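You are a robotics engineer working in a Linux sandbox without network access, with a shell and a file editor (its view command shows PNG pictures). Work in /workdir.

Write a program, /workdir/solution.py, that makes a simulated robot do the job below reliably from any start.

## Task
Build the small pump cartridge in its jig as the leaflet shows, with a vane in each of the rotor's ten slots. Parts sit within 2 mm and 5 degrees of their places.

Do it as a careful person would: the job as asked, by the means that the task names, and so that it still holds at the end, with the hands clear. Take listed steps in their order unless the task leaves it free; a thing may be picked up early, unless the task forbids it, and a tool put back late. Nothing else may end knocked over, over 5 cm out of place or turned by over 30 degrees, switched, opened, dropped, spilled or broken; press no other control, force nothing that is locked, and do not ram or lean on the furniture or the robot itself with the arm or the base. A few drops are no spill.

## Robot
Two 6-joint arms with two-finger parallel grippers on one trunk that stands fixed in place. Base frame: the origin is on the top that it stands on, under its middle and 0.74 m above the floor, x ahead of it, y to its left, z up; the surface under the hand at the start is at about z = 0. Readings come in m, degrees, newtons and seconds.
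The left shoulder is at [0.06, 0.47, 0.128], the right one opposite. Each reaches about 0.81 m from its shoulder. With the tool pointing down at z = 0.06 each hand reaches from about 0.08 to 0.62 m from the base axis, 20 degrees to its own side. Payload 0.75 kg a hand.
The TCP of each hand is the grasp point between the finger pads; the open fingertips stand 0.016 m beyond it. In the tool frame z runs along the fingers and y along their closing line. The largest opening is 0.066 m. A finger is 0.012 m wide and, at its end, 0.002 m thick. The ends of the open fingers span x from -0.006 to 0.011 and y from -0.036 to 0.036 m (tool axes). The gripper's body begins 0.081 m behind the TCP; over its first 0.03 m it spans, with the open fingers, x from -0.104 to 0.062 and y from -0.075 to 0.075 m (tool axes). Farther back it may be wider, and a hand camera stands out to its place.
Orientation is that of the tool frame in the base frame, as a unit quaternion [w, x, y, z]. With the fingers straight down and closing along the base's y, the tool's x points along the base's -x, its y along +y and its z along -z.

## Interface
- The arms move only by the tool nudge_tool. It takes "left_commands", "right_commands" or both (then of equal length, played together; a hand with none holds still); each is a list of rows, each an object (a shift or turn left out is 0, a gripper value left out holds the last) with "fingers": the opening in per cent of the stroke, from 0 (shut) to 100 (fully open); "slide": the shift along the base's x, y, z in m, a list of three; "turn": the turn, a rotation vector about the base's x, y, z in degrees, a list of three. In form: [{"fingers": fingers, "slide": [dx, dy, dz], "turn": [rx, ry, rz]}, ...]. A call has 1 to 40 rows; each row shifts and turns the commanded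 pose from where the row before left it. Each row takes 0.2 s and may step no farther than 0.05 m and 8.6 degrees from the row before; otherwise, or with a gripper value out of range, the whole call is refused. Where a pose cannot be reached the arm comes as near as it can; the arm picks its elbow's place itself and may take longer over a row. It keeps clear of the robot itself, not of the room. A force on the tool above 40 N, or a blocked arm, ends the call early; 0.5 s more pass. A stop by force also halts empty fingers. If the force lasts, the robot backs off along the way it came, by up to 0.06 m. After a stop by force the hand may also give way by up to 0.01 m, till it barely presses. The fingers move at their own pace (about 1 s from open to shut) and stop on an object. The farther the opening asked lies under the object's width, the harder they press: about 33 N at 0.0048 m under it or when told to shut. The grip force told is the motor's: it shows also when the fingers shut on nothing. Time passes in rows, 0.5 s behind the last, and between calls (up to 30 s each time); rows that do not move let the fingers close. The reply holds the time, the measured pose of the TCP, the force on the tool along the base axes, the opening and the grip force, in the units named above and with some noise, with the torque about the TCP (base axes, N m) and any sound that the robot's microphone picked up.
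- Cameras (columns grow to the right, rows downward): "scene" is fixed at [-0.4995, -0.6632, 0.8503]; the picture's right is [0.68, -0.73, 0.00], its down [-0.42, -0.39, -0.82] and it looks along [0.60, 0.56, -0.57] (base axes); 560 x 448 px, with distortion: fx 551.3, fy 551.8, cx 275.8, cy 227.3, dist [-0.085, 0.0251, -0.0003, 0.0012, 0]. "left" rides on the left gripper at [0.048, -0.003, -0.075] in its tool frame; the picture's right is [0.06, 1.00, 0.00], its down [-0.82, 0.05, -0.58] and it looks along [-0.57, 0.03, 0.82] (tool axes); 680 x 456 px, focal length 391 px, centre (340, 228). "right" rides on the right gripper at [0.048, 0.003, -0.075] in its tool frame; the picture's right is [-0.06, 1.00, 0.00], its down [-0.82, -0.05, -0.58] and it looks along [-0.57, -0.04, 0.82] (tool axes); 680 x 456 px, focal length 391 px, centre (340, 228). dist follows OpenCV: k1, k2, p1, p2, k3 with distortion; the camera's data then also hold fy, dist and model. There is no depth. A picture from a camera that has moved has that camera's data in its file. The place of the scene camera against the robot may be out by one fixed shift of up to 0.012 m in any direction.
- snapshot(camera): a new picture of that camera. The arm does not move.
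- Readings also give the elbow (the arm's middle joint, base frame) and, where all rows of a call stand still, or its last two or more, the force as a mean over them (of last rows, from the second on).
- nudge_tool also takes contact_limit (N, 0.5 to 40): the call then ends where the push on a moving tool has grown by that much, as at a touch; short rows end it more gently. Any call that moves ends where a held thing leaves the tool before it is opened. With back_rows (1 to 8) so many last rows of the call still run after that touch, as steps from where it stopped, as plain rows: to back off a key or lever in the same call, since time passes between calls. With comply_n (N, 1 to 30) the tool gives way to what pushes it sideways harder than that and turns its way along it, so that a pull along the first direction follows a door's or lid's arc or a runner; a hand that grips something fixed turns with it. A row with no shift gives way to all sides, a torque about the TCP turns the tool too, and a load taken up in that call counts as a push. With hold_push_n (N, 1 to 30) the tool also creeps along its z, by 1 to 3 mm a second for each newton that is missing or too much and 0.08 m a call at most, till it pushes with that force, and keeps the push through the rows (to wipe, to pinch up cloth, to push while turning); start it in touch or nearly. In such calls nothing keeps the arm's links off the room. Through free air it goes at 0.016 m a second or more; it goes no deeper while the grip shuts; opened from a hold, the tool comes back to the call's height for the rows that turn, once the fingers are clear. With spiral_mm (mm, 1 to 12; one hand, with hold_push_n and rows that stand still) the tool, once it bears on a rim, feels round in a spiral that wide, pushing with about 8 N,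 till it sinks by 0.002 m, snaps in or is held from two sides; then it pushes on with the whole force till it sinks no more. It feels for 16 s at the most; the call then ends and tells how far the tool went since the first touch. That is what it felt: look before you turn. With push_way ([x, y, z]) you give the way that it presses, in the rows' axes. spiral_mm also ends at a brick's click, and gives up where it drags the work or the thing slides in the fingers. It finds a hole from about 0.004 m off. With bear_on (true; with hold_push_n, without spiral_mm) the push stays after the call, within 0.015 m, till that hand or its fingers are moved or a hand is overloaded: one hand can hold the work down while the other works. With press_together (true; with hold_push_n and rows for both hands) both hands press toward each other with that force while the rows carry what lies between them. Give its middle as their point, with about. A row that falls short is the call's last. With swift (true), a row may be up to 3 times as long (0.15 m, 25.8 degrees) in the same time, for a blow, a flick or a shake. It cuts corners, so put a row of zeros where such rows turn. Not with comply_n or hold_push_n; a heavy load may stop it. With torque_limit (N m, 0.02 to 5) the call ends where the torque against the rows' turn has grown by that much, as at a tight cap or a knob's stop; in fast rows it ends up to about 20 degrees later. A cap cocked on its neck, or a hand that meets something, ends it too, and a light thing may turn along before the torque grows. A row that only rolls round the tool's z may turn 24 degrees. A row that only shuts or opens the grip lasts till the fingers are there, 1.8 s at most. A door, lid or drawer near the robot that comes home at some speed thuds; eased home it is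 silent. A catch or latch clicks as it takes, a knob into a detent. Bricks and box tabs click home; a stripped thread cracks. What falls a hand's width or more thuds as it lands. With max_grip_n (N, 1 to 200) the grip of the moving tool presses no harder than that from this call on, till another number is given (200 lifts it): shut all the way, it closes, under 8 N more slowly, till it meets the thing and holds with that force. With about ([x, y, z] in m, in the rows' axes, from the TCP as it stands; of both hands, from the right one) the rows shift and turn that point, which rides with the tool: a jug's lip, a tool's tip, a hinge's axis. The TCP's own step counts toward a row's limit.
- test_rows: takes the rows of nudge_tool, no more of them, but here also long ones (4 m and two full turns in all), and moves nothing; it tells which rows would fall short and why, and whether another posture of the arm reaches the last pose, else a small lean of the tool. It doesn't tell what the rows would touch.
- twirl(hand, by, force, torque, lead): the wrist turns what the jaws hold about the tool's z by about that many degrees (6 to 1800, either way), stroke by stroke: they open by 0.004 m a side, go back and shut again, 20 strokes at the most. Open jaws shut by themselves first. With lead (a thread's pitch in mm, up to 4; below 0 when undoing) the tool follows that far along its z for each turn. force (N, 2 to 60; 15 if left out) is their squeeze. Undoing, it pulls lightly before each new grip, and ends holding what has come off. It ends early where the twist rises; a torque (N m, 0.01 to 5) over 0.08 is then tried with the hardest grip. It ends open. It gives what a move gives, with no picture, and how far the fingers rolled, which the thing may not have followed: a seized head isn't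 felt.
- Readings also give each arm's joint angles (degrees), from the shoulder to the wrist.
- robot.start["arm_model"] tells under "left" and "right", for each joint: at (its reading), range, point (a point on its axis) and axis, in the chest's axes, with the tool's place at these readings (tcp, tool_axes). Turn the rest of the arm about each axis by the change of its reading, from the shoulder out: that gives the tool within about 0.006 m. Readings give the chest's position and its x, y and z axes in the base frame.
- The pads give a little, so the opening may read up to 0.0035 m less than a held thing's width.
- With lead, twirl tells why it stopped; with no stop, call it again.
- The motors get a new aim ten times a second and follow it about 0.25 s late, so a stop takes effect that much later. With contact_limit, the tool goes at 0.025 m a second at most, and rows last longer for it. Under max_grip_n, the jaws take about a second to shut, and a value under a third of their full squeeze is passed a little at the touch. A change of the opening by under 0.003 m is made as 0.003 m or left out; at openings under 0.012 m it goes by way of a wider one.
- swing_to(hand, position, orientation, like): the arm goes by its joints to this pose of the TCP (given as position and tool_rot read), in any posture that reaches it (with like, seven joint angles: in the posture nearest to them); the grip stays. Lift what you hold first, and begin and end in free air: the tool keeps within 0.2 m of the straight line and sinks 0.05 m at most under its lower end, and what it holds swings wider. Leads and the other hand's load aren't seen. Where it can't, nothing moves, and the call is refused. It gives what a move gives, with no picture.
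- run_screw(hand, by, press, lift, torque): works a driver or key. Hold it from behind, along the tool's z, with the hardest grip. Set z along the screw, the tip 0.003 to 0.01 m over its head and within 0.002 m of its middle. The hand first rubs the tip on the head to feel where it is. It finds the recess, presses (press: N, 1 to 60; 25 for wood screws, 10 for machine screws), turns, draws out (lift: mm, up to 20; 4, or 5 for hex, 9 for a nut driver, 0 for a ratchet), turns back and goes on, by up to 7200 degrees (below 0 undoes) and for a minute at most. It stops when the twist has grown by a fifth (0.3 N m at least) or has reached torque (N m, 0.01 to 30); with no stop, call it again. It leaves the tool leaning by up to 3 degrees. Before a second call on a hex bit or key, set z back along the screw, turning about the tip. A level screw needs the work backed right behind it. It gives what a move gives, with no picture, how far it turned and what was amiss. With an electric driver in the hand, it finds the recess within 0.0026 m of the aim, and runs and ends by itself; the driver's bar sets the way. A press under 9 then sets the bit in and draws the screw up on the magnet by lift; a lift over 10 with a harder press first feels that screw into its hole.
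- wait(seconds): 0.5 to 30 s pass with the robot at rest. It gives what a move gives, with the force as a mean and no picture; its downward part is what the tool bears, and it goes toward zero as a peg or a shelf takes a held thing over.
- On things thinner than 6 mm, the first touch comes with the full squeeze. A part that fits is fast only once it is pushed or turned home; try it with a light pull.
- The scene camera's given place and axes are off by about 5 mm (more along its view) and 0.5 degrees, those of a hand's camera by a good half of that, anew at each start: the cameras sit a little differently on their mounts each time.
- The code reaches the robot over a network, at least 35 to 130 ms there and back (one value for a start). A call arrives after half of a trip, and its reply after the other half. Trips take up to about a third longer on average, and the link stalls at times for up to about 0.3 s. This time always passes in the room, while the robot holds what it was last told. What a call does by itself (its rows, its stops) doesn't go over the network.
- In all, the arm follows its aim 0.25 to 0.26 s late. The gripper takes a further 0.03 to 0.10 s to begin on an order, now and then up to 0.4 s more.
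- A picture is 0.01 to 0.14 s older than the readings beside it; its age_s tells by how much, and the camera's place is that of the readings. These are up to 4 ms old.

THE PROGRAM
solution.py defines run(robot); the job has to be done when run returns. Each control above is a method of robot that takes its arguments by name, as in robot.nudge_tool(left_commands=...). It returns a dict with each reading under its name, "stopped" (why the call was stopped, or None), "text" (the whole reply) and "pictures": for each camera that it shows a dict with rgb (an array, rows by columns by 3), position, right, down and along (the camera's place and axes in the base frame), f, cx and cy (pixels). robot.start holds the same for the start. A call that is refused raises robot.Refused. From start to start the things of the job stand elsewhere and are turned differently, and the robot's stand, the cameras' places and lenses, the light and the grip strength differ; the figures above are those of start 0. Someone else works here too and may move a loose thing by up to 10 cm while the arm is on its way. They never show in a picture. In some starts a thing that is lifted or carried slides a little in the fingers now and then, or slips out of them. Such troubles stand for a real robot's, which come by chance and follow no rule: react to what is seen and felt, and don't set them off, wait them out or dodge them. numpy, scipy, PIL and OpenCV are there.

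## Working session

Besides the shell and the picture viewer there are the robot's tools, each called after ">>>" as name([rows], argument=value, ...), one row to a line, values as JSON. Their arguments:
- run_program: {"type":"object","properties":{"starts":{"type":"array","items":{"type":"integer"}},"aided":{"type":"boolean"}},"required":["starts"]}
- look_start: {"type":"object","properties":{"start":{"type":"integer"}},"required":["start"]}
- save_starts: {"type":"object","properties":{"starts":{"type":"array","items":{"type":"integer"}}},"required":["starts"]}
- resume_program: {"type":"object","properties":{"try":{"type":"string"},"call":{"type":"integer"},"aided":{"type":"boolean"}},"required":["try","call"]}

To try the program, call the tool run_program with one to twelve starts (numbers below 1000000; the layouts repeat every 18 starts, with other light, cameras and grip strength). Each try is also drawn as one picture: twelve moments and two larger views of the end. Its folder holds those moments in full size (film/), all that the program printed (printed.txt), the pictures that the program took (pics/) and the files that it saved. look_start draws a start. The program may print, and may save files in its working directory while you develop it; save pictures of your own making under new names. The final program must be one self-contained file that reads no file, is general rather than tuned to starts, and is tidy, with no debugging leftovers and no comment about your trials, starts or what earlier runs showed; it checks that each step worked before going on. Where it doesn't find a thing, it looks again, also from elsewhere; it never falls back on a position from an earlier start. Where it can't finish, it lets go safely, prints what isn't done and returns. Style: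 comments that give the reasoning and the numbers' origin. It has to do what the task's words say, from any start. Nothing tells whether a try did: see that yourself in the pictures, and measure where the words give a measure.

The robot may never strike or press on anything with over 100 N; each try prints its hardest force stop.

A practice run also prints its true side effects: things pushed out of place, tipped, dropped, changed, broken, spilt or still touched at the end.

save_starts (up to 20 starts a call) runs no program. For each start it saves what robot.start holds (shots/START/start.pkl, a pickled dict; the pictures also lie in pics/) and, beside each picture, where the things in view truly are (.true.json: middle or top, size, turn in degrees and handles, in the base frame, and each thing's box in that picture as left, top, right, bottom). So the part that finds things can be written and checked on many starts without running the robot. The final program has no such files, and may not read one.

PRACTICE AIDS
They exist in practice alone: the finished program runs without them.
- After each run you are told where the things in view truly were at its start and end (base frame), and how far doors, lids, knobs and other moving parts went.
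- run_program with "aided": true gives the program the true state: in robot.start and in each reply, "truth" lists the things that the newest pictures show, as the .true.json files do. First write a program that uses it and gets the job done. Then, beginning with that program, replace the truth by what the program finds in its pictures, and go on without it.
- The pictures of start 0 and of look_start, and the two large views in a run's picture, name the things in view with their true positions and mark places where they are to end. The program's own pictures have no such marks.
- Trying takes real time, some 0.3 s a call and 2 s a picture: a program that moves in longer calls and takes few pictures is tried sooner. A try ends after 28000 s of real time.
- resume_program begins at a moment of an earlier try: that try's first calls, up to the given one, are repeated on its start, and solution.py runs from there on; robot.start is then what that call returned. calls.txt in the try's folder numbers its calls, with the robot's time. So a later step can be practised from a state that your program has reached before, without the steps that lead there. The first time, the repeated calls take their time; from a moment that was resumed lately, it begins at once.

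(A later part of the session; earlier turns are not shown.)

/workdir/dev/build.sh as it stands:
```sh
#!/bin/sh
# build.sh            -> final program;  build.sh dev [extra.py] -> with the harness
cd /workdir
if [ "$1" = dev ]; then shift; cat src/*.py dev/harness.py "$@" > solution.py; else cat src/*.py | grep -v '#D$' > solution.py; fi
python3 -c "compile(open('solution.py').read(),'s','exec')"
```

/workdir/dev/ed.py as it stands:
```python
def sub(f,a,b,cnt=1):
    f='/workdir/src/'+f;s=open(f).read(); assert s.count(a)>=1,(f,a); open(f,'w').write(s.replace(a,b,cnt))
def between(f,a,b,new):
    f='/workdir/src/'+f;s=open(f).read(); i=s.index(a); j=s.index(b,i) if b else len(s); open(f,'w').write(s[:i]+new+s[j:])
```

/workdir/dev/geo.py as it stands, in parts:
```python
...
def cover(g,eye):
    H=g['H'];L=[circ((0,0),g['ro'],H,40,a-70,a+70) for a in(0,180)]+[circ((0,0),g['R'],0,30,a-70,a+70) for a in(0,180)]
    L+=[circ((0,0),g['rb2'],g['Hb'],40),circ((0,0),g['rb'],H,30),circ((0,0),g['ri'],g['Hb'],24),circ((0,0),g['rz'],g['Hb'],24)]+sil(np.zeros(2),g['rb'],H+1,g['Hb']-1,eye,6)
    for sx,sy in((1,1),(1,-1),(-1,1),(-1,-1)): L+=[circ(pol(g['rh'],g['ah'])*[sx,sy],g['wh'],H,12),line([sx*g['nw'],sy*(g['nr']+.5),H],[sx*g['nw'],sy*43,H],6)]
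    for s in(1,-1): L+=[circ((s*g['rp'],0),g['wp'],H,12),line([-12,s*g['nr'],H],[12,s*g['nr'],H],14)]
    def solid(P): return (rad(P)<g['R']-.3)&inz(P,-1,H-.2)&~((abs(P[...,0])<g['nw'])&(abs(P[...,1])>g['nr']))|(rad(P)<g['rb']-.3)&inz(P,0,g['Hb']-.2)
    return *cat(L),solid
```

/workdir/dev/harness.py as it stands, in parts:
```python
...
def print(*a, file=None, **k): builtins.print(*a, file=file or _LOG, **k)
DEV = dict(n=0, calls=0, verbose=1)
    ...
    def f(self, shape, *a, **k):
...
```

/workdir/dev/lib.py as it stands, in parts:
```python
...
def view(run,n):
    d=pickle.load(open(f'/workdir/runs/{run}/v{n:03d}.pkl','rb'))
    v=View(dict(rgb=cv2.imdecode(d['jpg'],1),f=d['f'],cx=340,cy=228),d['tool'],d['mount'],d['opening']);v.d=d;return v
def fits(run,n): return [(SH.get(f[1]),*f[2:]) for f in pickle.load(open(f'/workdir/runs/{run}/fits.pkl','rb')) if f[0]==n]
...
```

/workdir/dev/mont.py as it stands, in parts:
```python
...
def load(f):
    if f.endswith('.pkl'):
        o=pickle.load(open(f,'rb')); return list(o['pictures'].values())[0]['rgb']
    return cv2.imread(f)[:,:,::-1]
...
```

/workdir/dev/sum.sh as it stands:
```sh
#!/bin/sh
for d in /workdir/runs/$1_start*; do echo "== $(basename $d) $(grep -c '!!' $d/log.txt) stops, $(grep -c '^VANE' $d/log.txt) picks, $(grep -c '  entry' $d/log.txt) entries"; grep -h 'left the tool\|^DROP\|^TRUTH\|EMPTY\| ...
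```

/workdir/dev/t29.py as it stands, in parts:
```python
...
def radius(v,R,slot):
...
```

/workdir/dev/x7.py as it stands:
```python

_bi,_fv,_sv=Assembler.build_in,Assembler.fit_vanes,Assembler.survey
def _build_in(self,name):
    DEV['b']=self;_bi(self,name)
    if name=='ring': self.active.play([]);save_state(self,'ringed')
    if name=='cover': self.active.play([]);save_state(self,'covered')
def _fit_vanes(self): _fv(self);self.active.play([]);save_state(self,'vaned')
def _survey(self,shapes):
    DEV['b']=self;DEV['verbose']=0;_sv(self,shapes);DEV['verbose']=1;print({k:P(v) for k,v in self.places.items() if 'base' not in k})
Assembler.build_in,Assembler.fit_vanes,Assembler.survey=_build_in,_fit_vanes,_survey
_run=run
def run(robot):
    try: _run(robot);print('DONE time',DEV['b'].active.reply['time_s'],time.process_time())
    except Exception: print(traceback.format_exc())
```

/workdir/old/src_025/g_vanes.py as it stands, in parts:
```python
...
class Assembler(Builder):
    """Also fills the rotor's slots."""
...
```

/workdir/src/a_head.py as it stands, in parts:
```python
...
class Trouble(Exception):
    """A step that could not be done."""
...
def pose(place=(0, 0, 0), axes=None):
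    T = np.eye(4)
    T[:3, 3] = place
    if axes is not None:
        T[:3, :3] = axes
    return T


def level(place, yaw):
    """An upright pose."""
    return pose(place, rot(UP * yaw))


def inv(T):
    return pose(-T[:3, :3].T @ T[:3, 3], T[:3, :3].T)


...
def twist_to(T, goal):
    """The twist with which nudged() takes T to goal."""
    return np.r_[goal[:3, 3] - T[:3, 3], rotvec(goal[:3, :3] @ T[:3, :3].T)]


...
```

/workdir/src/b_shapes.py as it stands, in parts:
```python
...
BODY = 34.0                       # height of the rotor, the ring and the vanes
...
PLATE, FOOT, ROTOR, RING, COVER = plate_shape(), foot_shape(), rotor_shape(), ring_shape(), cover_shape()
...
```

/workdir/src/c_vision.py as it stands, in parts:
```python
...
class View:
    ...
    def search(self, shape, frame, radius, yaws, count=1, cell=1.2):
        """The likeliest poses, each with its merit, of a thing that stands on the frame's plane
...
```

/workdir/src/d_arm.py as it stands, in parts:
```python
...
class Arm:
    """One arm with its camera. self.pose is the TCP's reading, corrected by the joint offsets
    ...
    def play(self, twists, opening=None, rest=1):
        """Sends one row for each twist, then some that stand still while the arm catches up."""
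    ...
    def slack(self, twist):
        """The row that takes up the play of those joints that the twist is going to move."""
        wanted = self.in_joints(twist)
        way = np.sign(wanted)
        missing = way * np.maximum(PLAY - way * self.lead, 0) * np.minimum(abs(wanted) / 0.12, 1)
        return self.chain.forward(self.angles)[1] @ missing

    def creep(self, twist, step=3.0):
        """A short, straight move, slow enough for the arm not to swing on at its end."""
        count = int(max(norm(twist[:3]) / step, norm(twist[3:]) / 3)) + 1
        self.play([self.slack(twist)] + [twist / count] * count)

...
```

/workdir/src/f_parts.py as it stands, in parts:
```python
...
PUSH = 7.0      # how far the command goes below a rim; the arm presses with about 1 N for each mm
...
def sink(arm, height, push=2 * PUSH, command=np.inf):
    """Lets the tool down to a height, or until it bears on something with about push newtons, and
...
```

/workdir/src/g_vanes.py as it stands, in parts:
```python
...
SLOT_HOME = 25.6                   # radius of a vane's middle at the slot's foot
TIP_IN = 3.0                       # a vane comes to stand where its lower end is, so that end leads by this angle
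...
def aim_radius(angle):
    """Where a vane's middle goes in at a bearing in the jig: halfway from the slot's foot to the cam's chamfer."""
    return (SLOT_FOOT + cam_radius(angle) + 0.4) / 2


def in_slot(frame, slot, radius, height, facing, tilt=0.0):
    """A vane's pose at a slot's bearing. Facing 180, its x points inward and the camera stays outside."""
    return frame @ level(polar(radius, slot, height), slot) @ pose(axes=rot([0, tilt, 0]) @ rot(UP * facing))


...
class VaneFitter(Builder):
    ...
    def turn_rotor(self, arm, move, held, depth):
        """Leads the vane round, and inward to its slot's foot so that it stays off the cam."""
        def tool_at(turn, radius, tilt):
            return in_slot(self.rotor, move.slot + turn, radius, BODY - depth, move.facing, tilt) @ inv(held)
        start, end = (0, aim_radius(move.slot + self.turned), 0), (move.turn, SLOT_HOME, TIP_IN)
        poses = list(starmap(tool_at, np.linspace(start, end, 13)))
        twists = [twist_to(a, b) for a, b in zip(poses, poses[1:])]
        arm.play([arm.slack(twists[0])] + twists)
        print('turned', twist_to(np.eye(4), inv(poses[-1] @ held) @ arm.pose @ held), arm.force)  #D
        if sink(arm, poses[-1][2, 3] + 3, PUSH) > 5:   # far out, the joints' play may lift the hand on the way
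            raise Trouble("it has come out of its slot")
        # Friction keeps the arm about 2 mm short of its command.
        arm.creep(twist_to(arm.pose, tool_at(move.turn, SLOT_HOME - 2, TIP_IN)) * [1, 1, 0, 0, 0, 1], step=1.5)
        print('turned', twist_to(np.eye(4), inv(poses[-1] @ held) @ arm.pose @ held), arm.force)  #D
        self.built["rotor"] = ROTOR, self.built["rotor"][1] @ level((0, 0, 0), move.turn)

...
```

```bash
cd /workdir/dev; cat > e.py <<'E'
from ed import *
sub('g_vanes.py','''        if sink(arm, poses[-1][2, 3] + 3, PUSH) > 5:   # far out, the joints' play may lift the hand on the way
            raise Trouble''','''        # Far out, the joints' play may lift the hand on the way; 7 mm in the slot are enough to guide the vane.
        if sink(arm, poses[-1][2, 3] + 3, PUSH) + 3 > depth - 7:
            arm.shunned.append(poses[-1])
            raise Trouble''')
E
python3 e.py; cat > x15.py <<'E'

_play3=Arm.play
def _aim_play(self,twists,opening=None,rest=1):
    self.aim=getattr(self,'aim',np.zeros(3))+np.reshape(twists,(-1,6)).sum(0)[:3]
    return _play3(self,twists,opening,rest)
Arm.play=_aim_play
CELLS=[(r,t) for r in (0,1) for t in (0,4)]+[(1,2),(2,2)]
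RNG=random.Random()
def turn_rotor(self, arm, move, held, depth):
    if not DEV.get('cells'): DEV['cells']=RNG.sample(CELLS,len(CELLS))
    relax,tilt=DEV['cells'].pop();print('CELL',relax,tilt,round(depth,1))
    def tool_at(turn, radius, tilt):
        return in_slot(self.rotor, move.slot + turn, radius, BODY - depth, move.facing, tilt) @ inv(held)
    ahead=arm.aim-arm.pose[:3,3]
    start, end = (0, aim_radius(move.slot + self.turned), 0), (move.turn, SLOT_HOME, tilt)
    poses = list(starmap(tool_at, np.linspace(start, end, 13)))
    twists = [twist_to(a, b) for a, b in zip(poses, poses[1:])]
    arm.play([arm.slack(twists[0])] + twists)
    print('turned', twist_to(np.eye(4), inv(poses[-1] @ held) @ arm.pose @ held), arm.force)  #D
    if sink(arm, poses[-1][2, 3] + 3, PUSH) + 3 > depth - 7:
        arm.shunned.append(poses[-1])
        raise Trouble("it has come out of its slot")
    arm.creep(twist_to(arm.pose, tool_at(move.turn, SLOT_HOME - (4 if relax==2 else 2), tilt)) * [1, 1, 0, 0, 0, 1], step=1.5)
    print('turned', twist_to(np.eye(4), inv(poses[-1] @ held) @ arm.pose @ held), arm.force)  #D
    if relax:
        back=(ahead-(arm.aim-arm.pose[:3,3]))*[1,1,0]
        arm.play([np.r_[back/3,0,0,0]]*3)
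        print('relaxed',back, twist_to(np.eye(4), inv(poses[-1] @ held) @ arm.pose @ held), arm.force)  #D
    self.built["rotor"] = ROTOR, self.built["rotor"][1] @ level((0, 0, 0), move.turn)
Assembler.turn_rotor=turn_rotor
Assembler.trim_rotor=lambda *a:None
class Done(Exception): pass
def _fit_vanes2(self): _fit_vanes(self);raise Trouble('dev stop')
Assembler.fit_vanes=_fit_vanes2
E
cat > t33.py <<'E'
"""radius after release by cell"""
from t29 import *
import collections
C=collections.defaultdict(list)
for d in sorted(sum((glob.glob('/workdir/runs/%s'%r) for r in sys.argv[1:]),[])):
    run=d.split('/')[-1];L=open(d+'/log.txt').read().split('\n')
    AF=pickle.load(open(d+'/fits.pkl','rb'))
    M=[(float(m[1]),np.array([float(x) for x in m[2].split()]),float(m[3]),m[4]) for l in open(d+'/moves.txt') for m in [re.match(r'\d+ t(\S+) . \((.*?)\) F.*? w(\S+) g\S+ (.*)',l)] if m]
    cur=None;n=None;cell=None
    for l in L:
        if l.startswith('VANE'): cur=float(re.search(r'slot=(?:np.float64\()?(-?[\d.]+)',l)[1]);cell=None
        if l.startswith('CELL'): cell=tuple(l.split()[1:-1])
        if l.startswith('The vanes'): cur=None
        m=re.match(r' v(\d+) fit rotor',l)
        if m: n=int(m[1])
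        if l.startswith('   slot') and cur is not None and cell:
            v=view(run,n);R=max([f for f in AF if f[0]==n and f[1]=='rotor'],key=lambda f:f[3])[2]
            r=radius(v,R,cur);t=pickle.load(open(d+'/v%03d.pkl'%n,'rb'))['t']
            i=max(i for i,x in enumerate(M) if x[0]<=t and 'op' in x[3])
            S=(R@level((0,0,0),cur))[:3,:3];dp=S.T@(M[i][1]-M[i-1][1])
            if r: C[cell].append([r,*dp])
            cur=None
for c in sorted(C):
    A=np.array(C[c]);print(c,len(A),'mean %.2f sd %.2f >27.7: %d'%(A[:,0].mean(),A[:,0].std(),(A[:,0]>27.7).sum()),'spring',np.round(A[:,1:].mean(0),1),np.round(A[:,1:].std(0),1),' '.join('%.1f'%x for x in np.sort(A[:,0])[-6:]))
E
cd ..; sh dev/build.sh dev dev/x7.py dev/x15.py
```

```text
(no output)
```

>>> run_program(starts=[171,158,157,161,163,164,165,166,167,160,177,156])

```text
start 171: the program ran to its end; ended at 1036 s after 583 calls; force stops 0; side effects: none; picture: runs/050_start171/film.png
truly, at the start (base frame, m): slotted rotor middle [0.401, 0.178, 0.017], turned 77.0 degrees; small cam ring middle [0.341, 0.398, 0.017], turned -104.0 degrees; inlet cover middle [0.102, 0.22, 0.014], turned -139.0 degrees; small vane middle [0.263, -0.056, 0.021], turned 21.0 degrees; small vane middle [0.274, -0.084, 0.021], turned 21.0 degrees; small vane middle [0.285, -0.112, 0.021], turned 21.0 degrees; small vane middle [0.296, -0.14, 0.021], turned 21.0 degrees; vane block middle [0.257, -0.091, 0.008], turned -69.0 degrees; outlet plate middle [0.27, 0.15, 0.041], turned -90.0 degrees; leaflet middle [0.599, 0.046, 0.133], turned -88.0 degrees; box of nitrile gloves middle [0.62, -0.38, 0.033], turned -98.0 degrees
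truly, at the end (base frame, m): slotted rotor middle [0.27, 0.15, 0.049], turned -131.0 degrees; small cam ring middle [0.27, 0.15, 0.049], turned -90.0 degrees; inlet cover middle [0.102, 0.22, 0.014], turned -139.0 degrees; outlet plate middle [0.27, 0.15, 0.041], turned -90.0 degrees; vane block middle [0.256, -0.083, 0.008], turned -69.0 degrees; box of nitrile gloves middle [0.62, -0.38, 0.033], turned -98.0 degrees

start 158: the program ran to its end; ended at 866 s after 530 calls; force stops 0; side effects: none; picture: runs/050_start158/film.png
truly, at the start (base frame, m): slotted rotor middle [0.348, 0.165, 0.017], turned -52.0 degrees; small cam ring middle [0.33, 0.306, 0.017], turned -48.0 degrees; inlet cover middle [0.05, 0.153, 0.014], turned 161.0 degrees; small vane middle [0.229, -0.053, 0.021], turned -15.0 degrees; small vane middle [0.221, -0.082, 0.021], turned -15.0 degrees; small vane middle [0.213, -0.111, 0.021], turned -15.0 degrees; small vane middle [0.205, -0.14, 0.021], turned -15.0 degrees; small vane middle [0.197, -0.169, 0.021], turned -15.0 degrees; small vane middle [0.265, -0.063, 0.021], turned -15.0 degrees; small vane middle [0.258, -0.091, 0.021], turned -15.0 degrees; small vane middle [0.25, -0.12, 0.021], turned -15.0 degrees; small vane middle [0.242, -0.149, 0.021], turned -15.0 degrees; small vane middle [0.234, -0.178, 0.021], turned -15.0 degrees; outlet plate middle [0.22, 0.1, 0.041], turned -90.0 degrees; vane block middle [0.231, -0.116, 0.008], turned -105.0 degrees; leaflet middle [0.554, 0.048, 0.133], turned -91.0 degrees
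truly, at the end (base frame, m): slotted rotor middle [0.22, 0.1, 0.049], turned -92.0 degrees; small cam ring middle [0.22, 0.1, 0.049], turned -90.0 degrees; inlet cover middle [0.05, 0.153, 0.014], turned 161.0 degrees; small vane middle [0.203, 0.079, 0.049], turned -130.0 degrees; vane block middle [0.232, -0.115, 0.008], turned -106.0 degrees; outlet plate middle [0.22, 0.1, 0.041], turned -90.0 degrees; box of nitrile gloves middle [0.57, -0.43, 0.033], turned -98.0 degrees; lid middle [0.57, 0.66, 0.153], turned -80.0 degrees

start 157: the program ran to its end; ended at 886 s after 501 calls; force stops 0; side effects: none; picture: runs/050_start157/film.png
truly, at the start (base frame, m): slotted rotor middle [0.091, 0.081, 0.017], turned -116.0 degrees; small cam ring middle [0.251, 0.24, 0.017], turned 156.0 degrees; inlet cover middle [0.457, 0.316, 0.014], turned -124.0 degrees; small vane middle [0.242, -0.114, 0.021], turned -1.0 degrees; small vane middle [0.242, -0.144, 0.021], turned -1.0 degrees; small vane middle [0.241, -0.174, 0.021], turned -1.0 degrees; small vane middle [0.241, -0.204, 0.021], turned -1.0 degrees; small vane middle [0.24, -0.234, 0.021], turned -1.0 degrees; small vane middle [0.28, -0.115, 0.021], turned -1.0 degrees; small vane middle [0.28, -0.145, 0.021], turned -1.0 degrees; small vane middle [0.279, -0.175, 0.021], turned -1.0 degrees; small vane middle [0.279, -0.205, 0.021], turned -1.0 degrees; small vane middle [0.278, -0.235, 0.021], turned -1.0 degrees; outlet plate middle [0.27, 0.05, 0.041], turned -90.0 degrees; leaflet middle [0.496, -0.128, 0.133], turned -97.0 degrees; vane block middle [0.26, -0.174, 0.008], turned -91.0 degrees
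truly, at the end (base frame, m): slotted rotor middle [0.27, 0.05, 0.049], turned -92.0 degrees; small cam ring middle [0.27, 0.05, 0.049], turned 90.0 degrees; inlet cover middle [0.457, 0.316, 0.014], turned -124.0 degrees; small vane middle [0.254, 0.029, 0.049], turned -130.0 degrees; vane block middle [0.262, -0.177, 0.008], turned -91.0 degrees; leaflet middle [0.496, -0.128, 0.133], turned -97.0 degrees; outlet plate middle [0.27, 0.05, 0.041], turned -90.0 degrees; lid middle [0.62, 0.61, 0.153], turned -80.0 degrees; box of nitrile gloves middle [0.62, -0.48, 0.033], turned -98.0 degrees

start 161: the program ran to its end; ended at 914 s after 518 calls; force stops 0; side effects: none; picture: runs/050_start161/film.png
truly, at the start (base frame, m): slotted rotor middle [0.197, 0.288, 0.017], turned 168.0 degrees; small cam ring middle [0.127, 0.077, 0.017], turned 71.0 degrees; inlet cover middle [0.368, 0.197, 0.014], turned -119.0 degrees; outlet plate middle [0.27, 0.05, 0.041], turned -90.0 degrees; leaflet middle [0.551, -0.022, 0.133], turned -87.0 degrees; vane block middle [0.205, -0.136, 0.008], turned -78.0 degrees
truly, at the end (base frame, m): slotted rotor middle [0.27, 0.05, 0.049], turned 160.0 degrees; small cam ring middle [0.27, 0.05, 0.049], turned 89.0 degrees; inlet cover middle [0.368, 0.197, 0.014], turned -119.0 degrees; vane block middle [0.208, -0.14, 0.008], turned -78.0 degrees; outlet plate middle [0.27, 0.05, 0.041], turned -91.0 degrees; box of nitrile gloves middle [0.62, -0.48, 0.033], turned -98.0 degrees; lid middle [0.62, 0.61, 0.153], turned -80.0 degrees

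start 163: the program ran to its end; ended at 918 s after 534 calls; force stops 0; side effects: none; picture: runs/050_start163/film.png
truly, at the start (base frame, m): slotted rotor middle [0.461, 0.345, 0.017], turned -161.0 degrees; small cam ring middle [0.206, 0.384, 0.017], turned 45.0 degrees; inlet cover middle [0.397, 0.178, 0.014], turned 62.0 degrees; small vane middle [0.114, 0.05, 0.021], turned -4.0 degrees; small vane middle [0.112, 0.02, 0.021], turned -4.0 degrees; small vane middle [0.11, -0.01, 0.021], turned -4.0 degrees; small vane middle [0.108, -0.04, 0.021], turned -4.0 degrees; small vane middle [0.105, -0.07, 0.021], turned -4.0 degrees; small vane middle [0.152, 0.047, 0.021], turned -4.0 degrees; small vane middle [0.15, 0.017, 0.021], turned -4.0 degrees; small vane middle [0.148, -0.013, 0.021], turned -4.0 degrees; small vane middle [0.146, -0.043, 0.021], turned -4.0 degrees; small vane middle [0.143, -0.073, 0.021], turned -4.0 degrees; outlet plate middle [0.27, 0.05, 0.041], turned -90.0 degrees; leaflet middle [0.605, -0.026, 0.133], turned -91.0 degrees; vane block middle [0.129, -0.011, 0.008], turned -94.0 degrees
truly, at the end (base frame, m): slotted rotor middle [0.27, 0.05, 0.049], turned 61.0 degrees; small cam ring middle [0.27, 0.05, 0.049], turned -90.0 degrees; inlet cover middle [0.397, 0.178, 0.014], turned 62.0 degrees; outlet plate middle [0.27, 0.05, 0.041], turned -90.0 degrees; box of nitrile gloves middle [0.62, -0.48, 0.033], turned -98.0 degrees; lid middle [0.62, 0.61, 0.153], turned -80.0 degrees

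start 164: the program ran to its end; ended at 1091 s after 622 calls; force stops 0; side effects: none; picture: runs/050_start164/film.png
truly, at the start (base frame, m): slotted rotor middle [0.063, 0.178, 0.017], turned 92.0 degrees; small cam ring middle [0.438, 0.478, 0.017], turned 107.0 degrees; inlet cover middle [0.279, 0.34, 0.014], turned -89.0 degrees; small vane middle [0.328, 0.045, 0.021], turned -1.0 degrees; small vane middle [0.327, 0.015, 0.021], turned -1.0 degrees; small vane middle [0.327, -0.015, 0.021], turned -1.0 degrees; small vane middle [0.326, -0.045, 0.021], turned -1.0 degrees; small vane middle [0.325, -0.075, 0.021], turned -1.0 degrees; vane block middle [0.308, -0.015, 0.008], turned -91.0 degrees; leaflet middle [0.525, 0.127, 0.133], turned -105.0 degrees
truly, at the end (base frame, m): slotted rotor middle [0.27, 0.15, 0.049], turned 88.0 degrees; small cam ring middle [0.27, 0.15, 0.049], turned 91.0 degrees; inlet cover middle [0.279, 0.34, 0.014], turned -89.0 degrees; small vane middle [0.271, 0.177, 0.049], turned 86.0 degrees; small vane middle [0.285, 0.128, 0.049], turned 125.0 degrees; small vane middle [0.269, 0.123, 0.049], turned 88.0 degrees; small vane middle [0.245, 0.142, 0.049], turned 15.0 degrees; small vane middle [0.255, 0.171, 0.049], turned -57.0 degrees; small vane middle [0.286, 0.171, 0.049], turned -128.0 degrees; small vane middle [0.296, 0.157, 0.049], turned -164.0 degrees; small vane middle [0.295, 0.141, 0.049], turned 160.0 degrees; small vane middle [0.254, 0.129, 0.049], turned 52.0 degrees; small vane middle [0.245, 0.158, 0.049], turned 158.0 degrees; outlet plate middle [0.27, 0.15, 0.041], turned -89.0 degrees; leaflet middle [0.525, 0.127, 0.133], turned -105.0 degrees; box of nitrile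 gloves middle [0.62, -0.38, 0.033], turned -98.0 degrees

start 165: the program ran to its end; ended at 803 s after 454 calls; force stops 0; side effects: none; picture: runs/050_start165/film.png
truly, at the start (base frame, m): slotted rotor middle [0.201, 0.313, 0.017], turned 138.0 degrees; small cam ring middle [0.318, 0.413, 0.017], turned 97.0 degrees; inlet cover middle [0.349, 0.208, 0.014], turned 50.0 degrees; small vane middle [0.102, 0.045, 0.021], turned 21.0 degrees; small vane middle [0.113, 0.017, 0.021], turned 21.0 degrees; small vane middle [0.135, -0.039, 0.021], turned 21.0 degrees; small vane middle [0.138, 0.059, 0.021], turned 21.0 degrees; vane block middle [0.142, -0.004, 0.008], turned -69.0 degrees; outlet plate middle [0.22, 0.15, 0.041], turned -90.0 degrees; leaflet middle [0.544, 0.085, 0.133], turned -93.0 degrees
truly, at the end (base frame, m): slotted rotor middle [0.22, 0.15, 0.049], turned 126.0 degrees; small cam ring middle [0.22, 0.15, 0.049], turned 89.0 degrees; inlet cover middle [0.349, 0.208, 0.014], turned 50.0 degrees; small vane middle [0.195, 0.158, 0.049], turned 160.0 degrees; small vane middle [0.219, 0.123, 0.049], turned -92.0 degrees; small vane middle [0.204, 0.128, 0.049], turned -128.0 degrees; small vane middle [0.195, 0.142, 0.049], turned -163.0 degrees; small vane middle [0.204, 0.171, 0.049], turned 126.0 degrees; small vane middle [0.236, 0.171, 0.049], turned 52.0 degrees; small vane middle [0.245, 0.158, 0.049], turned 17.0 degrees; small vane middle [0.245, 0.141, 0.049], turned -19.0 degrees; small vane middle [0.235, 0.128, 0.049], turned -56.0 degrees; small vane middle [0.22, 0.177, 0.049], turned 88.0 degrees; outlet plate middle [0.22, 0.15, 0.041], turned -91.0 degrees; box of nitrile gloves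 middle [0.57, -0.38, 0.033], turned -98.0 degrees; leaflet middle [0.544, 0.085, 0.133], turned -93.0 degrees

start 166: the program ran to its end; ended at 890 s after 505 calls; force stops 0; side effects: none; picture: runs/050_start166/film.png
truly, at the start (base frame, m): slotted rotor middle [0.412, -0.072, 0.017], turned -142.0 degrees; small cam ring middle [0.237, 0.174, 0.017], turned 100.0 degrees; inlet cover middle [0.396, 0.193, 0.014], turned -159.0 degrees; small vane middle [0.153, -0.16, 0.021], turned 28.0 degrees; small vane middle [0.167, -0.186, 0.021], turned 28.0 degrees; small vane middle [0.181, -0.213, 0.021], turned 28.0 degrees; small vane middle [0.195, -0.239, 0.021], turned 28.0 degrees; small vane middle [0.209, -0.266, 0.021], turned 28.0 degrees; small vane middle [0.187, -0.142, 0.021], turned 28.0 degrees; small vane middle [0.201, -0.168, 0.021], turned 28.0 degrees; small vane middle [0.215, -0.195, 0.021], turned 28.0 degrees; small vane middle [0.229, -0.221, 0.021], turned 28.0 degrees; small vane middle [0.243, -0.248, 0.021], turned 28.0 degrees; lid middle [0.62, 0.56, 0.153], turned -80.0 degrees; penetrating oil can middle [0.62, 0.56, 0.081], turned -80.0 degrees; vane block middle [0.198, -0.204, 0.008], turned -62.0 degrees
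truly, at the end (base frame, m): slotted rotor middle [0.27, 0.0, 0.049], turned -126.0 degrees; small cam ring middle [0.27, 0.0, 0.049], turned 90.0 degrees; inlet cover middle [0.396, 0.193, 0.014], turned -159.0 degrees; small vane middle [0.245, 0.009, 0.049], turned 161.0 degrees; small vane middle [0.27, 0.028, 0.049], turned 89.0 degrees; small vane middle [0.286, 0.022, 0.049], turned 53.0 degrees; small vane middle [0.254, -0.021, 0.049], turned -128.0 degrees; small vane middle [0.245, -0.008, 0.049], turned -164.0 degrees; small vane middle [0.254, 0.023, 0.049], turned 123.0 degrees; vane block middle [0.201, -0.202, 0.008], turned -62.0 degrees; box of nitrile gloves middle [0.62, -0.53, 0.033], turned -98.0 degrees; outlet plate middle [0.27, 0.0, 0.041], turned -90.0 degrees

start 167: the program ran to its end; ended at 1329 s after 722 calls; force stops 0; side effects: none; picture: runs/050_start167/film.png
truly, at the start (base frame, m): slotted rotor middle [0.04, 0.198, 0.017], turned -147.0 degrees; small cam ring middle [0.302, 0.461, 0.017], turned -63.0 degrees; inlet cover middle [0.293, 0.291, 0.014], turned 155.0 degrees; outlet plate middle [0.27, 0.15, 0.041], turned -90.0 degrees; vane block middle [0.245, -0.08, 0.008], turned -67.0 degrees; leaflet middle [0.535, 0.079, 0.133], turned -71.0 degrees; box of nitrile gloves middle [0.62, -0.38, 0.033], turned -98.0 degrees
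truly, at the end (base frame, m): slotted rotor middle [0.27, 0.15, 0.049], turned 159.0 degrees; small cam ring middle [0.27, 0.149, 0.049], turned -90.0 degrees; inlet cover middle [0.293, 0.291, 0.014], turned 155.0 degrees; small vane middle [0.272, 0.178, 0.049], turned 84.0 degrees; small vane middle [0.253, 0.129, 0.049], turned -132.0 degrees; small vane middle [0.256, 0.173, 0.049], turned 121.0 degrees; small vane middle [0.284, 0.128, 0.049], turned -57.0 degrees; small vane middle [0.296, 0.157, 0.049], turned 13.0 degrees; outlet plate middle [0.27, 0.15, 0.041], turned -90.0 degrees; vane block middle [0.243, -0.084, 0.008], turned -67.0 degrees; box of nitrile gloves middle [0.62, -0.38, 0.033], turned -98.0 degrees; leaflet middle [0.535, 0.079, 0.133], turned -71.0 degrees

start 160: the program ran to its end; ended at 1030 s after 572 calls; force stops 0; side effects: none; picture: runs/050_start160/film.png
truly, at the start (base frame, m): slotted rotor middle [0.309, 0.013, 0.017], turned 10.0 degrees; small cam ring middle [0.293, 0.378, 0.017], turned -160.0 degrees; inlet cover middle [0.26, 0.134, 0.014], turned -101.0 degrees; small vane middle [0.054, -0.092, 0.021], turned 6.0 degrees; small vane middle [0.057, -0.122, 0.021], turned 6.0 degrees; small vane middle [0.06, -0.152, 0.021], turned 6.0 degrees; small vane middle [0.063, -0.182, 0.021], turned 6.0 degrees; small vane middle [0.067, -0.211, 0.021], turned 6.0 degrees; small vane middle [0.092, -0.088, 0.021], turned 6.0 degrees; small vane middle [0.095, -0.118, 0.021], turned 6.0 degrees; small vane middle [0.098, -0.148, 0.021], turned 6.0 degrees; small vane middle [0.101, -0.178, 0.021], turned 6.0 degrees; small vane middle [0.104, -0.207, 0.021], turned 6.0 degrees; lid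 middle [0.52, 0.56, 0.153], turned -80.0 degrees; penetrating oil can middle [0.52, 0.56, 0.081], turned -80.0 degrees; box of nitrile gloves middle [0.52, -0.53, 0.033], turned -98.0 degrees
truly, at the end (base frame, m): slotted rotor middle [0.17, 0.0, 0.049], turned 127.0 degrees; small cam ring middle [0.17, 0.0, 0.049], turned 90.0 degrees; inlet cover middle [0.26, 0.134, 0.014], turned -101.0 degrees; lid middle [0.52, 0.56, 0.153], turned -80.0 degrees; penetrating oil can middle [0.52, 0.56, 0.081], turned -80.0 degrees; box of nitrile gloves middle [0.52, -0.53, 0.033], turned -98.0 degrees; vane block middle [0.081, -0.153, 0.008], turned -84.0 degrees; leaflet middle [0.484, -0.061, 0.133], turned -90.0 degrees

start 177: the program ran to its end; ended at 921 s after 533 calls; force stops 0; side effects: none; picture: runs/050_start177/film.png
truly, at the start (base frame, m): slotted rotor middle [0.128, 0.049, 0.017], turned 19.0 degrees; small cam ring middle [0.225, 0.189, 0.017], turned 147.0 degrees; inlet cover middle [0.414, 0.302, 0.014], turned -167.0 degrees; small vane middle [0.315, -0.076, 0.021], turned 20.0 degrees; small vane middle [0.325, -0.104, 0.021], turned 20.0 degrees; small vane middle [0.335, -0.133, 0.021], turned 20.0 degrees; small vane middle [0.345, -0.161, 0.021], turned 20.0 degrees; small vane middle [0.355, -0.189, 0.021], turned 20.0 degrees; small vane middle [0.351, -0.063, 0.021], turned 20.0 degrees; small vane middle [0.361, -0.092, 0.021], turned 20.0 degrees; small vane middle [0.371, -0.12, 0.021], turned 20.0 degrees; small vane middle [0.381, -0.148, 0.021], turned 20.0 degrees; small vane middle [0.391, -0.176, 0.021], turned 20.0 degrees; outlet plate middle [0.27, 0.05, 0.041], turned -90.0 degrees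; vane block middle [0.353, -0.126, 0.008], turned -70.0 degrees; leaflet middle [0.548, -0.064, 0.133], turned -91.0 degrees
truly, at the end (base frame, m): slotted rotor middle [0.27, 0.05, 0.049], turned 16.0 degrees; small cam ring middle [0.27, 0.05, 0.049], turned 90.0 degrees; inlet cover middle [0.414, 0.302, 0.014], turned -167.0 degrees; small vane middle [0.287, 0.071, 0.049], turned -128.0 degrees; small vane middle [0.269, 0.024, 0.049], turned 88.0 degrees; vane block middle [0.353, -0.123, 0.008], turned -70.0 degrees; outlet plate middle [0.27, 0.05, 0.041], turned -90.0 degrees; box of nitrile gloves middle [0.62, -0.48, 0.033], turned -98.0 degrees; lid middle [0.62, 0.61, 0.153], turned -80.0 degrees

start 156: the program ran to its end; ended at 843 s after 509 calls; force stops 0; side effects: none; picture: runs/050_start156/film.png
truly, at the start (base frame, m): slotted rotor middle [0.263, 0.272, 0.017], turned 156.0 degrees; small cam ring middle [0.093, 0.148, 0.017], turned 167.0 degrees; inlet cover middle [0.387, 0.082, 0.014], turned -99.0 degrees; small vane middle [0.257, -0.024, 0.021], turned -31.0 degrees; small vane middle [0.241, -0.05, 0.021], turned -31.0 degrees; small vane middle [0.226, -0.076, 0.021], turned -31.0 degrees; small vane middle [0.21, -0.101, 0.021], turned -31.0 degrees; small vane middle [0.194, -0.127, 0.021], turned -31.0 degrees; small vane middle [0.289, -0.044, 0.021], turned -31.0 degrees; small vane middle [0.274, -0.07, 0.021], turned -31.0 degrees; small vane middle [0.258, -0.095, 0.021], turned -31.0 degrees; small vane middle [0.242, -0.121, 0.021], turned -31.0 degrees; small vane middle [0.227, -0.147, 0.021], turned -31.0 degrees; outlet plate middle [0.27, 0.15, 0.041], turned -90.0 degrees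; vane block middle [0.242, -0.086, 0.008], turned -121.0 degrees; leaflet middle [0.584, 0.142, 0.133], turned -84.0 degrees
truly, at the end (base frame, m): slotted rotor middle [0.27, 0.15, 0.049], turned 86.0 degrees; small cam ring middle [0.27, 0.15, 0.049], turned 91.0 degrees; inlet cover middle [0.387, 0.082, 0.014], turned -99.0 degrees; small vane middle [0.256, 0.174, 0.049], turned 119.0 degrees; outlet plate middle [0.27, 0.15, 0.041], turned -89.0 degrees; vane block middle [0.238, -0.09, 0.008], turned -121.0 degrees; box of nitrile gloves middle [0.62, -0.38, 0.033], turned -98.0 degrees; leaflet middle [0.584, 0.142, 0.133], turned -84.0 degrees
```

```bash
cd /workdir/dev; python3 t33.py '050_*'; sh sum.sh 050 | grep -v 'EMPTY 0\|EMPTY 10\|DONE\|is built\|TRIM\|STATION\|dev stop' | cut -c1-110; grep -h '^CELL' ../runs/050_*/log.txt | awk '{print int($4)}' | sort | uniq -c | tr '\n' ' '
```

```text
('0', '0') 15 mean 26.28 sd 0.54 >27.7: 0 spring [-2.  -0.9  0. ] [2.6 1.  0.6] 26.4 26.5 26.6 26.8 27.2 27.3
('0', '4') 16 mean 26.84 sd 1.16 >27.7: 3 spring [-1.4 -0.6  1.6] [8.5 0.9 4.3] 27.3 27.3 27.5 27.9 29.2 29.3
('1', '0') 17 mean 26.48 sd 0.73 >27.7: 1 spring [-1.7 -0.4  0.9] [6.4 0.8 3.9] 26.9 27.0 27.2 27.3 27.6 27.9
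('1', '2') 16 mean 26.50 sd 0.61 >27.7: 1 spring [ 0.1 -2.8  1.7] [1.4 5.6 5. ] 26.8 26.8 26.8 27.0 27.1 28.1
('1', '4') 15 mean 26.70 sd 0.67 >27.7: 1 spring [ 0.2 -1.  -0.7] [2.5 1.5 2.1] 26.8 27.1 27.3 27.3 27.5 28.1
('2', '2') 15 mean 26.42 sd 0.75 >27.7: 2 spring [ 0.2 -0.3  0.4] [1.6 0.7 1.6] 26.6 26.7 27.2 27.4 27.7 27.8
== 050_start156 0 stops, 10 picks, 12 entries
== 050_start157 0 stops, 10 picks, 12 entries
== 050_start158 0 stops, 10 picks, 12 entries
== 050_start160 0 stops, 10 picks, 13 entries
== 050_start161 0 stops, 10 picks, 13 entries
== 050_start163 2 stops, 10 picks, 12 entries
 1  !! t81.5 left stopped in row 10 (left hand): the held thing left the tool; the commanded pose is now the m
 1 The rotor: it slipped out of the fingers.
 1  !! t202.1 left stopped in row 18 (left hand): the held thing left the tool; the commanded pose is now the 
 1 The ring: it slipped out of the fingers.
== 050_start164 0 stops, 10 picks, 17 entries
 1 The rotor: it is no longer where it was.
 1 EMPTY 2
== 050_start165 0 stops, 10 picks, 12 entries
== 050_start166 0 stops, 10 picks, 12 entries
== 050_start167 2 stops, 11 picks, 18 entries
 1  !! t506.1 right stopped in row 24 (right hand): the held thing left the tool; the commanded pose is now th
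 1 The vanes: it slipped out of the fingers.
 1 RESCUE right (283.4 69.0 6.4 y160.7 t0.0) inf 5 -90 9.622370117579413
 1 CLEAR left (300.0 0.0 0.0 y-45.0 t0.0) 17.426373455478995 3.4411997567154398
 1 The vanes: it is no longer where it was.
 1 RESCUE right (295.3 73.3 1.0 y161.2 t0.0) inf 0 -90 7.895041176363508
 1 CLEAR left (300.0 40.0 0.0 y-45.0 t0.0) 18.40934438937095 2.7470647778292387
 1 RESCUE right (300.0 36.8 1.0 y134.8 t0.0) 14.540771423142122 0 -90 7.895041176363508
 1 The vanes: it is no longer where it was.
 1 RESCUE right (288.3 33.1 6.5 y134.7 t0.0) 7.26588963427347 5 -90 11.423721668489605
 1 EMPTY 7
== 050_start171 1 stops, 10 picks, 16 entries
 1 EMPTY 1
== 050_start177 0 stops, 10 picks, 13 entries
      1 14       2 15      14 16      25 17      38 18      32 19       8 20 
```

```bash
cd /workdir; python3 - <<'E'
import glob,re,numpy as np
D=[]
for f in glob.glob('runs/050_*/log.txt'):
    L=open(f).read().split('\n')
    for a,b in zip(L,L[1:]):
        if b.startswith('relaxed'):
            x=[float(v) for v in re.findall(r'-?\d+\.?\d*',a)];y=[float(v) for v in re.findall(r'-?\d+\.?\d*',b)]
            D.append(np.r_[y[:2],np.array(y[3:9])-x[:6],y[9:]])
D=np.array(D);np.set_printoptions(precision=2,suppress=True,linewidth=200);print(D.mean(0),D.std(0),abs(D).max(0),sep='\n')
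E
awk '/left the tool/{p=1} p&&/^EMPTY/{exit} p' runs/050_start167/log.txt | grep -v 'fit vane\|   slot\|  sink\|fit rotor\|find rotor\|find block\|fit jig\|find jig' | sed 's/np.float64//g' | cut -c1-130 | head -60
```

```text
[ 1.99 -3.41 -0.01 -0.01 -0.94 -0.14 -0.16  0.22  3.82  3.86  1.74]
[3.29 4.45 0.25 0.2  1.45 0.13 0.19 0.28 3.27 6.49 2.28]
[ 8.44  9.33  0.84  0.56  4.47  0.41  0.78  0.96  8.4  13.5   7.5 ]
 !! t506.1 right stopped in row 24 (right hand): the held thing left the tool; the commanded pose is now the measured one {'heard'
The vanes: it slipped out of the fingers.
STOCK [3, 4, 6, 7, 8, 9] unknown set()
STRAY? (283.6 68.8 6.5 y162.3 t0.0) 0.6268427609490035
 v53 find vane (283.4 69.0 6.4 y160.7 t0.1) sc 0.68 n122
RESCUE right (283.4 69.0 6.4 y160.7 t0.0) inf 5 -90 9.622370117579413
CLEAR left (300.0 0.0 0.0 y-45.0 t0.0) 17.426373455478995 3.4411997567154398
 v54 find vane (291.9 73.3 6.4 y-18.4 t0.0) sc 0.65 n141
  entry [-1.18 -3.56  5.41 -0.48 -0.33 -0.38]
 v55 find vane (290.3 72.7 7.7 y-20.3 t0.0) sc 0.31 n117
The vanes: it is no longer where it was.
STOCK [3, 4, 6, 7, 8, 9] unknown set()
STRAY? (294.3 72.3 1.0 y161.3 t0.0) 0.7254670295134266
 v60 find vane (295.3 73.3 1.0 y161.2 t0.1) sc 0.78 n122
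RESCUE right (295.3 73.3 1.0 y161.2 t0.0) inf 0 -90 7.895041176363508
CLEAR left (300.0 40.0 0.0 y-45.0 t0.0) 18.40934438937095 2.7470647778292387
 v61 find vane (295.7 72.5 0.9 y-18.9 t0.0) sc 0.78 n141
  entry [ 0.19 -0.51  3.35 -0.05 -0.08 -0.29]
 v62 find vane (295.6 72.4 1.4 y-18.8 t0.0) sc 0.61 n141
touched [ 0.79 -1.62  0.01 -0.43 -0.24 -0.04] [ 2.2 -2.9 14.9]
STRAY? (301.6 36.9 1.0 y133.1 t0.0) 0.6180121256363642
 v64 find vane (300.0 36.8 1.0 y134.8 t0.0) sc 0.76 n141
RESCUE right (300.0 36.8 1.0 y134.8 t0.0) 14.540771423142122 0 -90 7.895041176363508
 v65 find vane (280.7 43.1 1.0 y134.6 t0.0) sc 0.71 n122
  entry [ 0.02  0.79  5.72  0.38  0.17 -0.05]
 v66 find vane (287.2 37.1 6.6 y135.0 t0.0) sc 0.35 n122
The vanes: it is no longer where it was.
STOCK [3, 4, 6, 7, 8, 9] unknown set()
STRAY? (288.3 33.0 6.5 y134.7 t0.0) 0.7008066455414025
 v71 find vane (288.3 33.1 6.5 y134.7 t0.0) sc 0.62 n120
RESCUE right (288.3 33.1 6.5 y134.7 t0.0) 7.26588963427347 5 -90 11.423721668489605
 v72 find vane (290.3 33.8 6.4 y133.9 t0.0) sc 0.60 n141
  entry [-0.39  0.12  3.87  0.19 -0.09  0.19]
 v73 find vane (290.6 33.8 6.6 y134.6 t0.1) sc 0.63 n122
touched [-1.61  0.28  0.04  0.78  0.41 -0.66] [ 0.6 -4.3 13.1]
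held 0 [ 0.   -0.02 -0.    0.05  0.    0.01]
  entry [ 0.17  0.42  2.51  0.04  0.06 -0.24]
held 0 [-0.    0.05  0.   -0.1  -0.01 -0.01]
  entry [-0.12  0.52  3.22  0.22 -0.01 -0.1 ]
```

```bash
cd /workdir; ls; ls dev old; wc -l src/*.py; cat dev/x15.py; cat dev/build.sh; cat dev/x7.py
```

```text
dev
old
pics
runs
shots
solution.py
src
start0
dev:
base.py
build.sh
cover.pkl
crop.py
e.py
e1.py
e2.py
e3.py
e4.py
e5.py
e6.py
e7.py
ed.py
finger.pkl
g1.py
g2.py
g3.py
g4.py
g5.py
g6.py
geo.py
harness.py
i1.py
i2.py
i3.py
i4.py
id.pkl
layouts.py
lib.py
mont.py
plate.pkl
plot.py
ring.pkl
rotor.pkl
s1.py
s2.py
s3.py
show.py
stat.py
sum.sh
t1.py
t10.py
t11.py
t12.py
t13.py
t14.py
t15.py
t16.py
t17.py
t18.py
t19.py
t2.py
t20.py
t21.py
t22.py
t23.py
t24.py
t25.py
t26.py
t27.py
t28.py
t29.py
t3.py
t30.py
t31.py
t32.py
t33.py
t4.py
t5.py
t6.py
t7.py
t8.py
t9.py
u1.py
u2.py
u3.py
u4.py
vs.py
x1.py
x10.py
x11.py
x12.py
x13.py
x14.py
x14h.py
x15.py
x2.py
x3.py
x4.py
x5.py
x6.py
x7.py
x8.py
x9.py

old:
src_021
src_025
src_029
src_030
src_032
src_039
src_042
src_047
src_049
   130 src/a_head.py
   206 src/b_shapes.py
   213 src/c_vision.py
   310 src/d_arm.py
   146 src/e_bench.py
   405 src/f_parts.py
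   333 src/g_vanes.py
   193 src/h_strays.py
    23 src/i_run.py
  1959 total

_play3=Arm.play
def _aim_play(self,twists,opening=None,rest=1):
    self.aim=getattr(self,'aim',np.zeros(3))+np.reshape(twists,(-1,6)).sum(0)[:3]
    return _play3(self,twists,opening,rest)
Arm.play=_aim_play
CELLS=[(r,t) for r in (0,1) for t in (0,4)]+[(1,2),(2,2)]
RNG=random.Random()
def turn_rotor(self, arm, move, held, depth):
    if not DEV.get('cells'): DEV['cells']=RNG.sample(CELLS,len(CELLS))
    relax,tilt=DEV['cells'].pop();print('CELL',relax,tilt,round(depth,1))
    def tool_at(turn, radius, tilt):
        return in_slot(self.rotor, move.slot + turn, radius, BODY - depth, move.facing, tilt) @ inv(held)
    ahead=arm.aim-arm.pose[:3,3]
    start, end = (0, aim_radius(move.slot + self.turned), 0), (move.turn, SLOT_HOME, tilt)
    poses = list(starmap(tool_at, np.linspace(start, end, 13)))
    twists = [twist_to(a, b) for a, b in zip(poses, poses[1:])]
    arm.play([arm.slack(twists[0])] + twists)
    print('turned', twist_to(np.eye(4), inv(poses[-1] @ held) @ arm.pose @ held), arm.force)  #D
    if sink(arm, poses[-1][2, 3] + 3, PUSH) + 3 > depth - 7:
        arm.shunned.append(poses[-1])
        raise Trouble("it has come out of its slot")
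    arm.creep(twist_to(arm.pose, tool_at(move.turn, SLOT_HOME - (4 if relax==2 else 2), tilt)) * [1, 1, 0, 0, 0, 1], step=1.5)
    print('turned', twist_to(np.eye(4), inv(poses[-1] @ held) @ arm.pose @ held), arm.force)  #D
    if relax:
        back=(ahead-(arm.aim-arm.pose[:3,3]))*[1,1,0]
        arm.play([np.r_[back/3,0,0,0]]*3)
        print('relaxed',back, twist_to(np.eye(4), inv(poses[-1] @ held) @ arm.pose @ held), arm.force)  #D
    self.built["rotor"] = ROTOR, self.built["rotor"][1] @ level((0, 0, 0), move.turn)
Assembler.turn_rotor=turn_rotor
Assembler.trim_rotor=lambda *a:None
class Done(Exception): pass
def _fit_vanes2(self): _fit_vanes(self);raise Trouble('dev stop')
Assembler.fit_vanes=_fit_vanes2
#!/bin/sh
# build.sh            -> final program;  build.sh dev [extra.py] -> with the harness
cd /workdir
if [ "$1" = dev ]; then shift; cat src/*.py dev/harness.py "$@" > solution.py; else cat src/*.py | grep -v '#D$' > solution.py; fi
python3 -c "compile(open('solution.py').read(),'s','exec')"

_bi,_fv,_sv=Assembler.build_in,Assembler.fit_vanes,Assembler.survey
def _build_in(self,name):
    DEV['b']=self;_bi(self,name)
    if name=='ring': self.active.play([]);save_state(self,'ringed')
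    if name=='cover': self.active.play([]);save_state(self,'covered')
def _fit_vanes(self): _fv(self);self.active.play([]);save_state(self,'vaned')
def _survey(self,shapes):
    DEV['b']=self;DEV['verbose']=0;_sv(self,shapes);DEV['verbose']=1;print({k:P(v) for k,v in self.places.items() if 'base' not in k})
Assembler.build_in,Assembler.fit_vanes,Assembler.survey=_build_in,_fit_vanes,_survey
_run=run
def run(robot):
    try: _run(robot);print('DONE time',DEV['b'].active.reply['time_s'],time.process_time())
    except Exception: print(traceback.format_exc())
```

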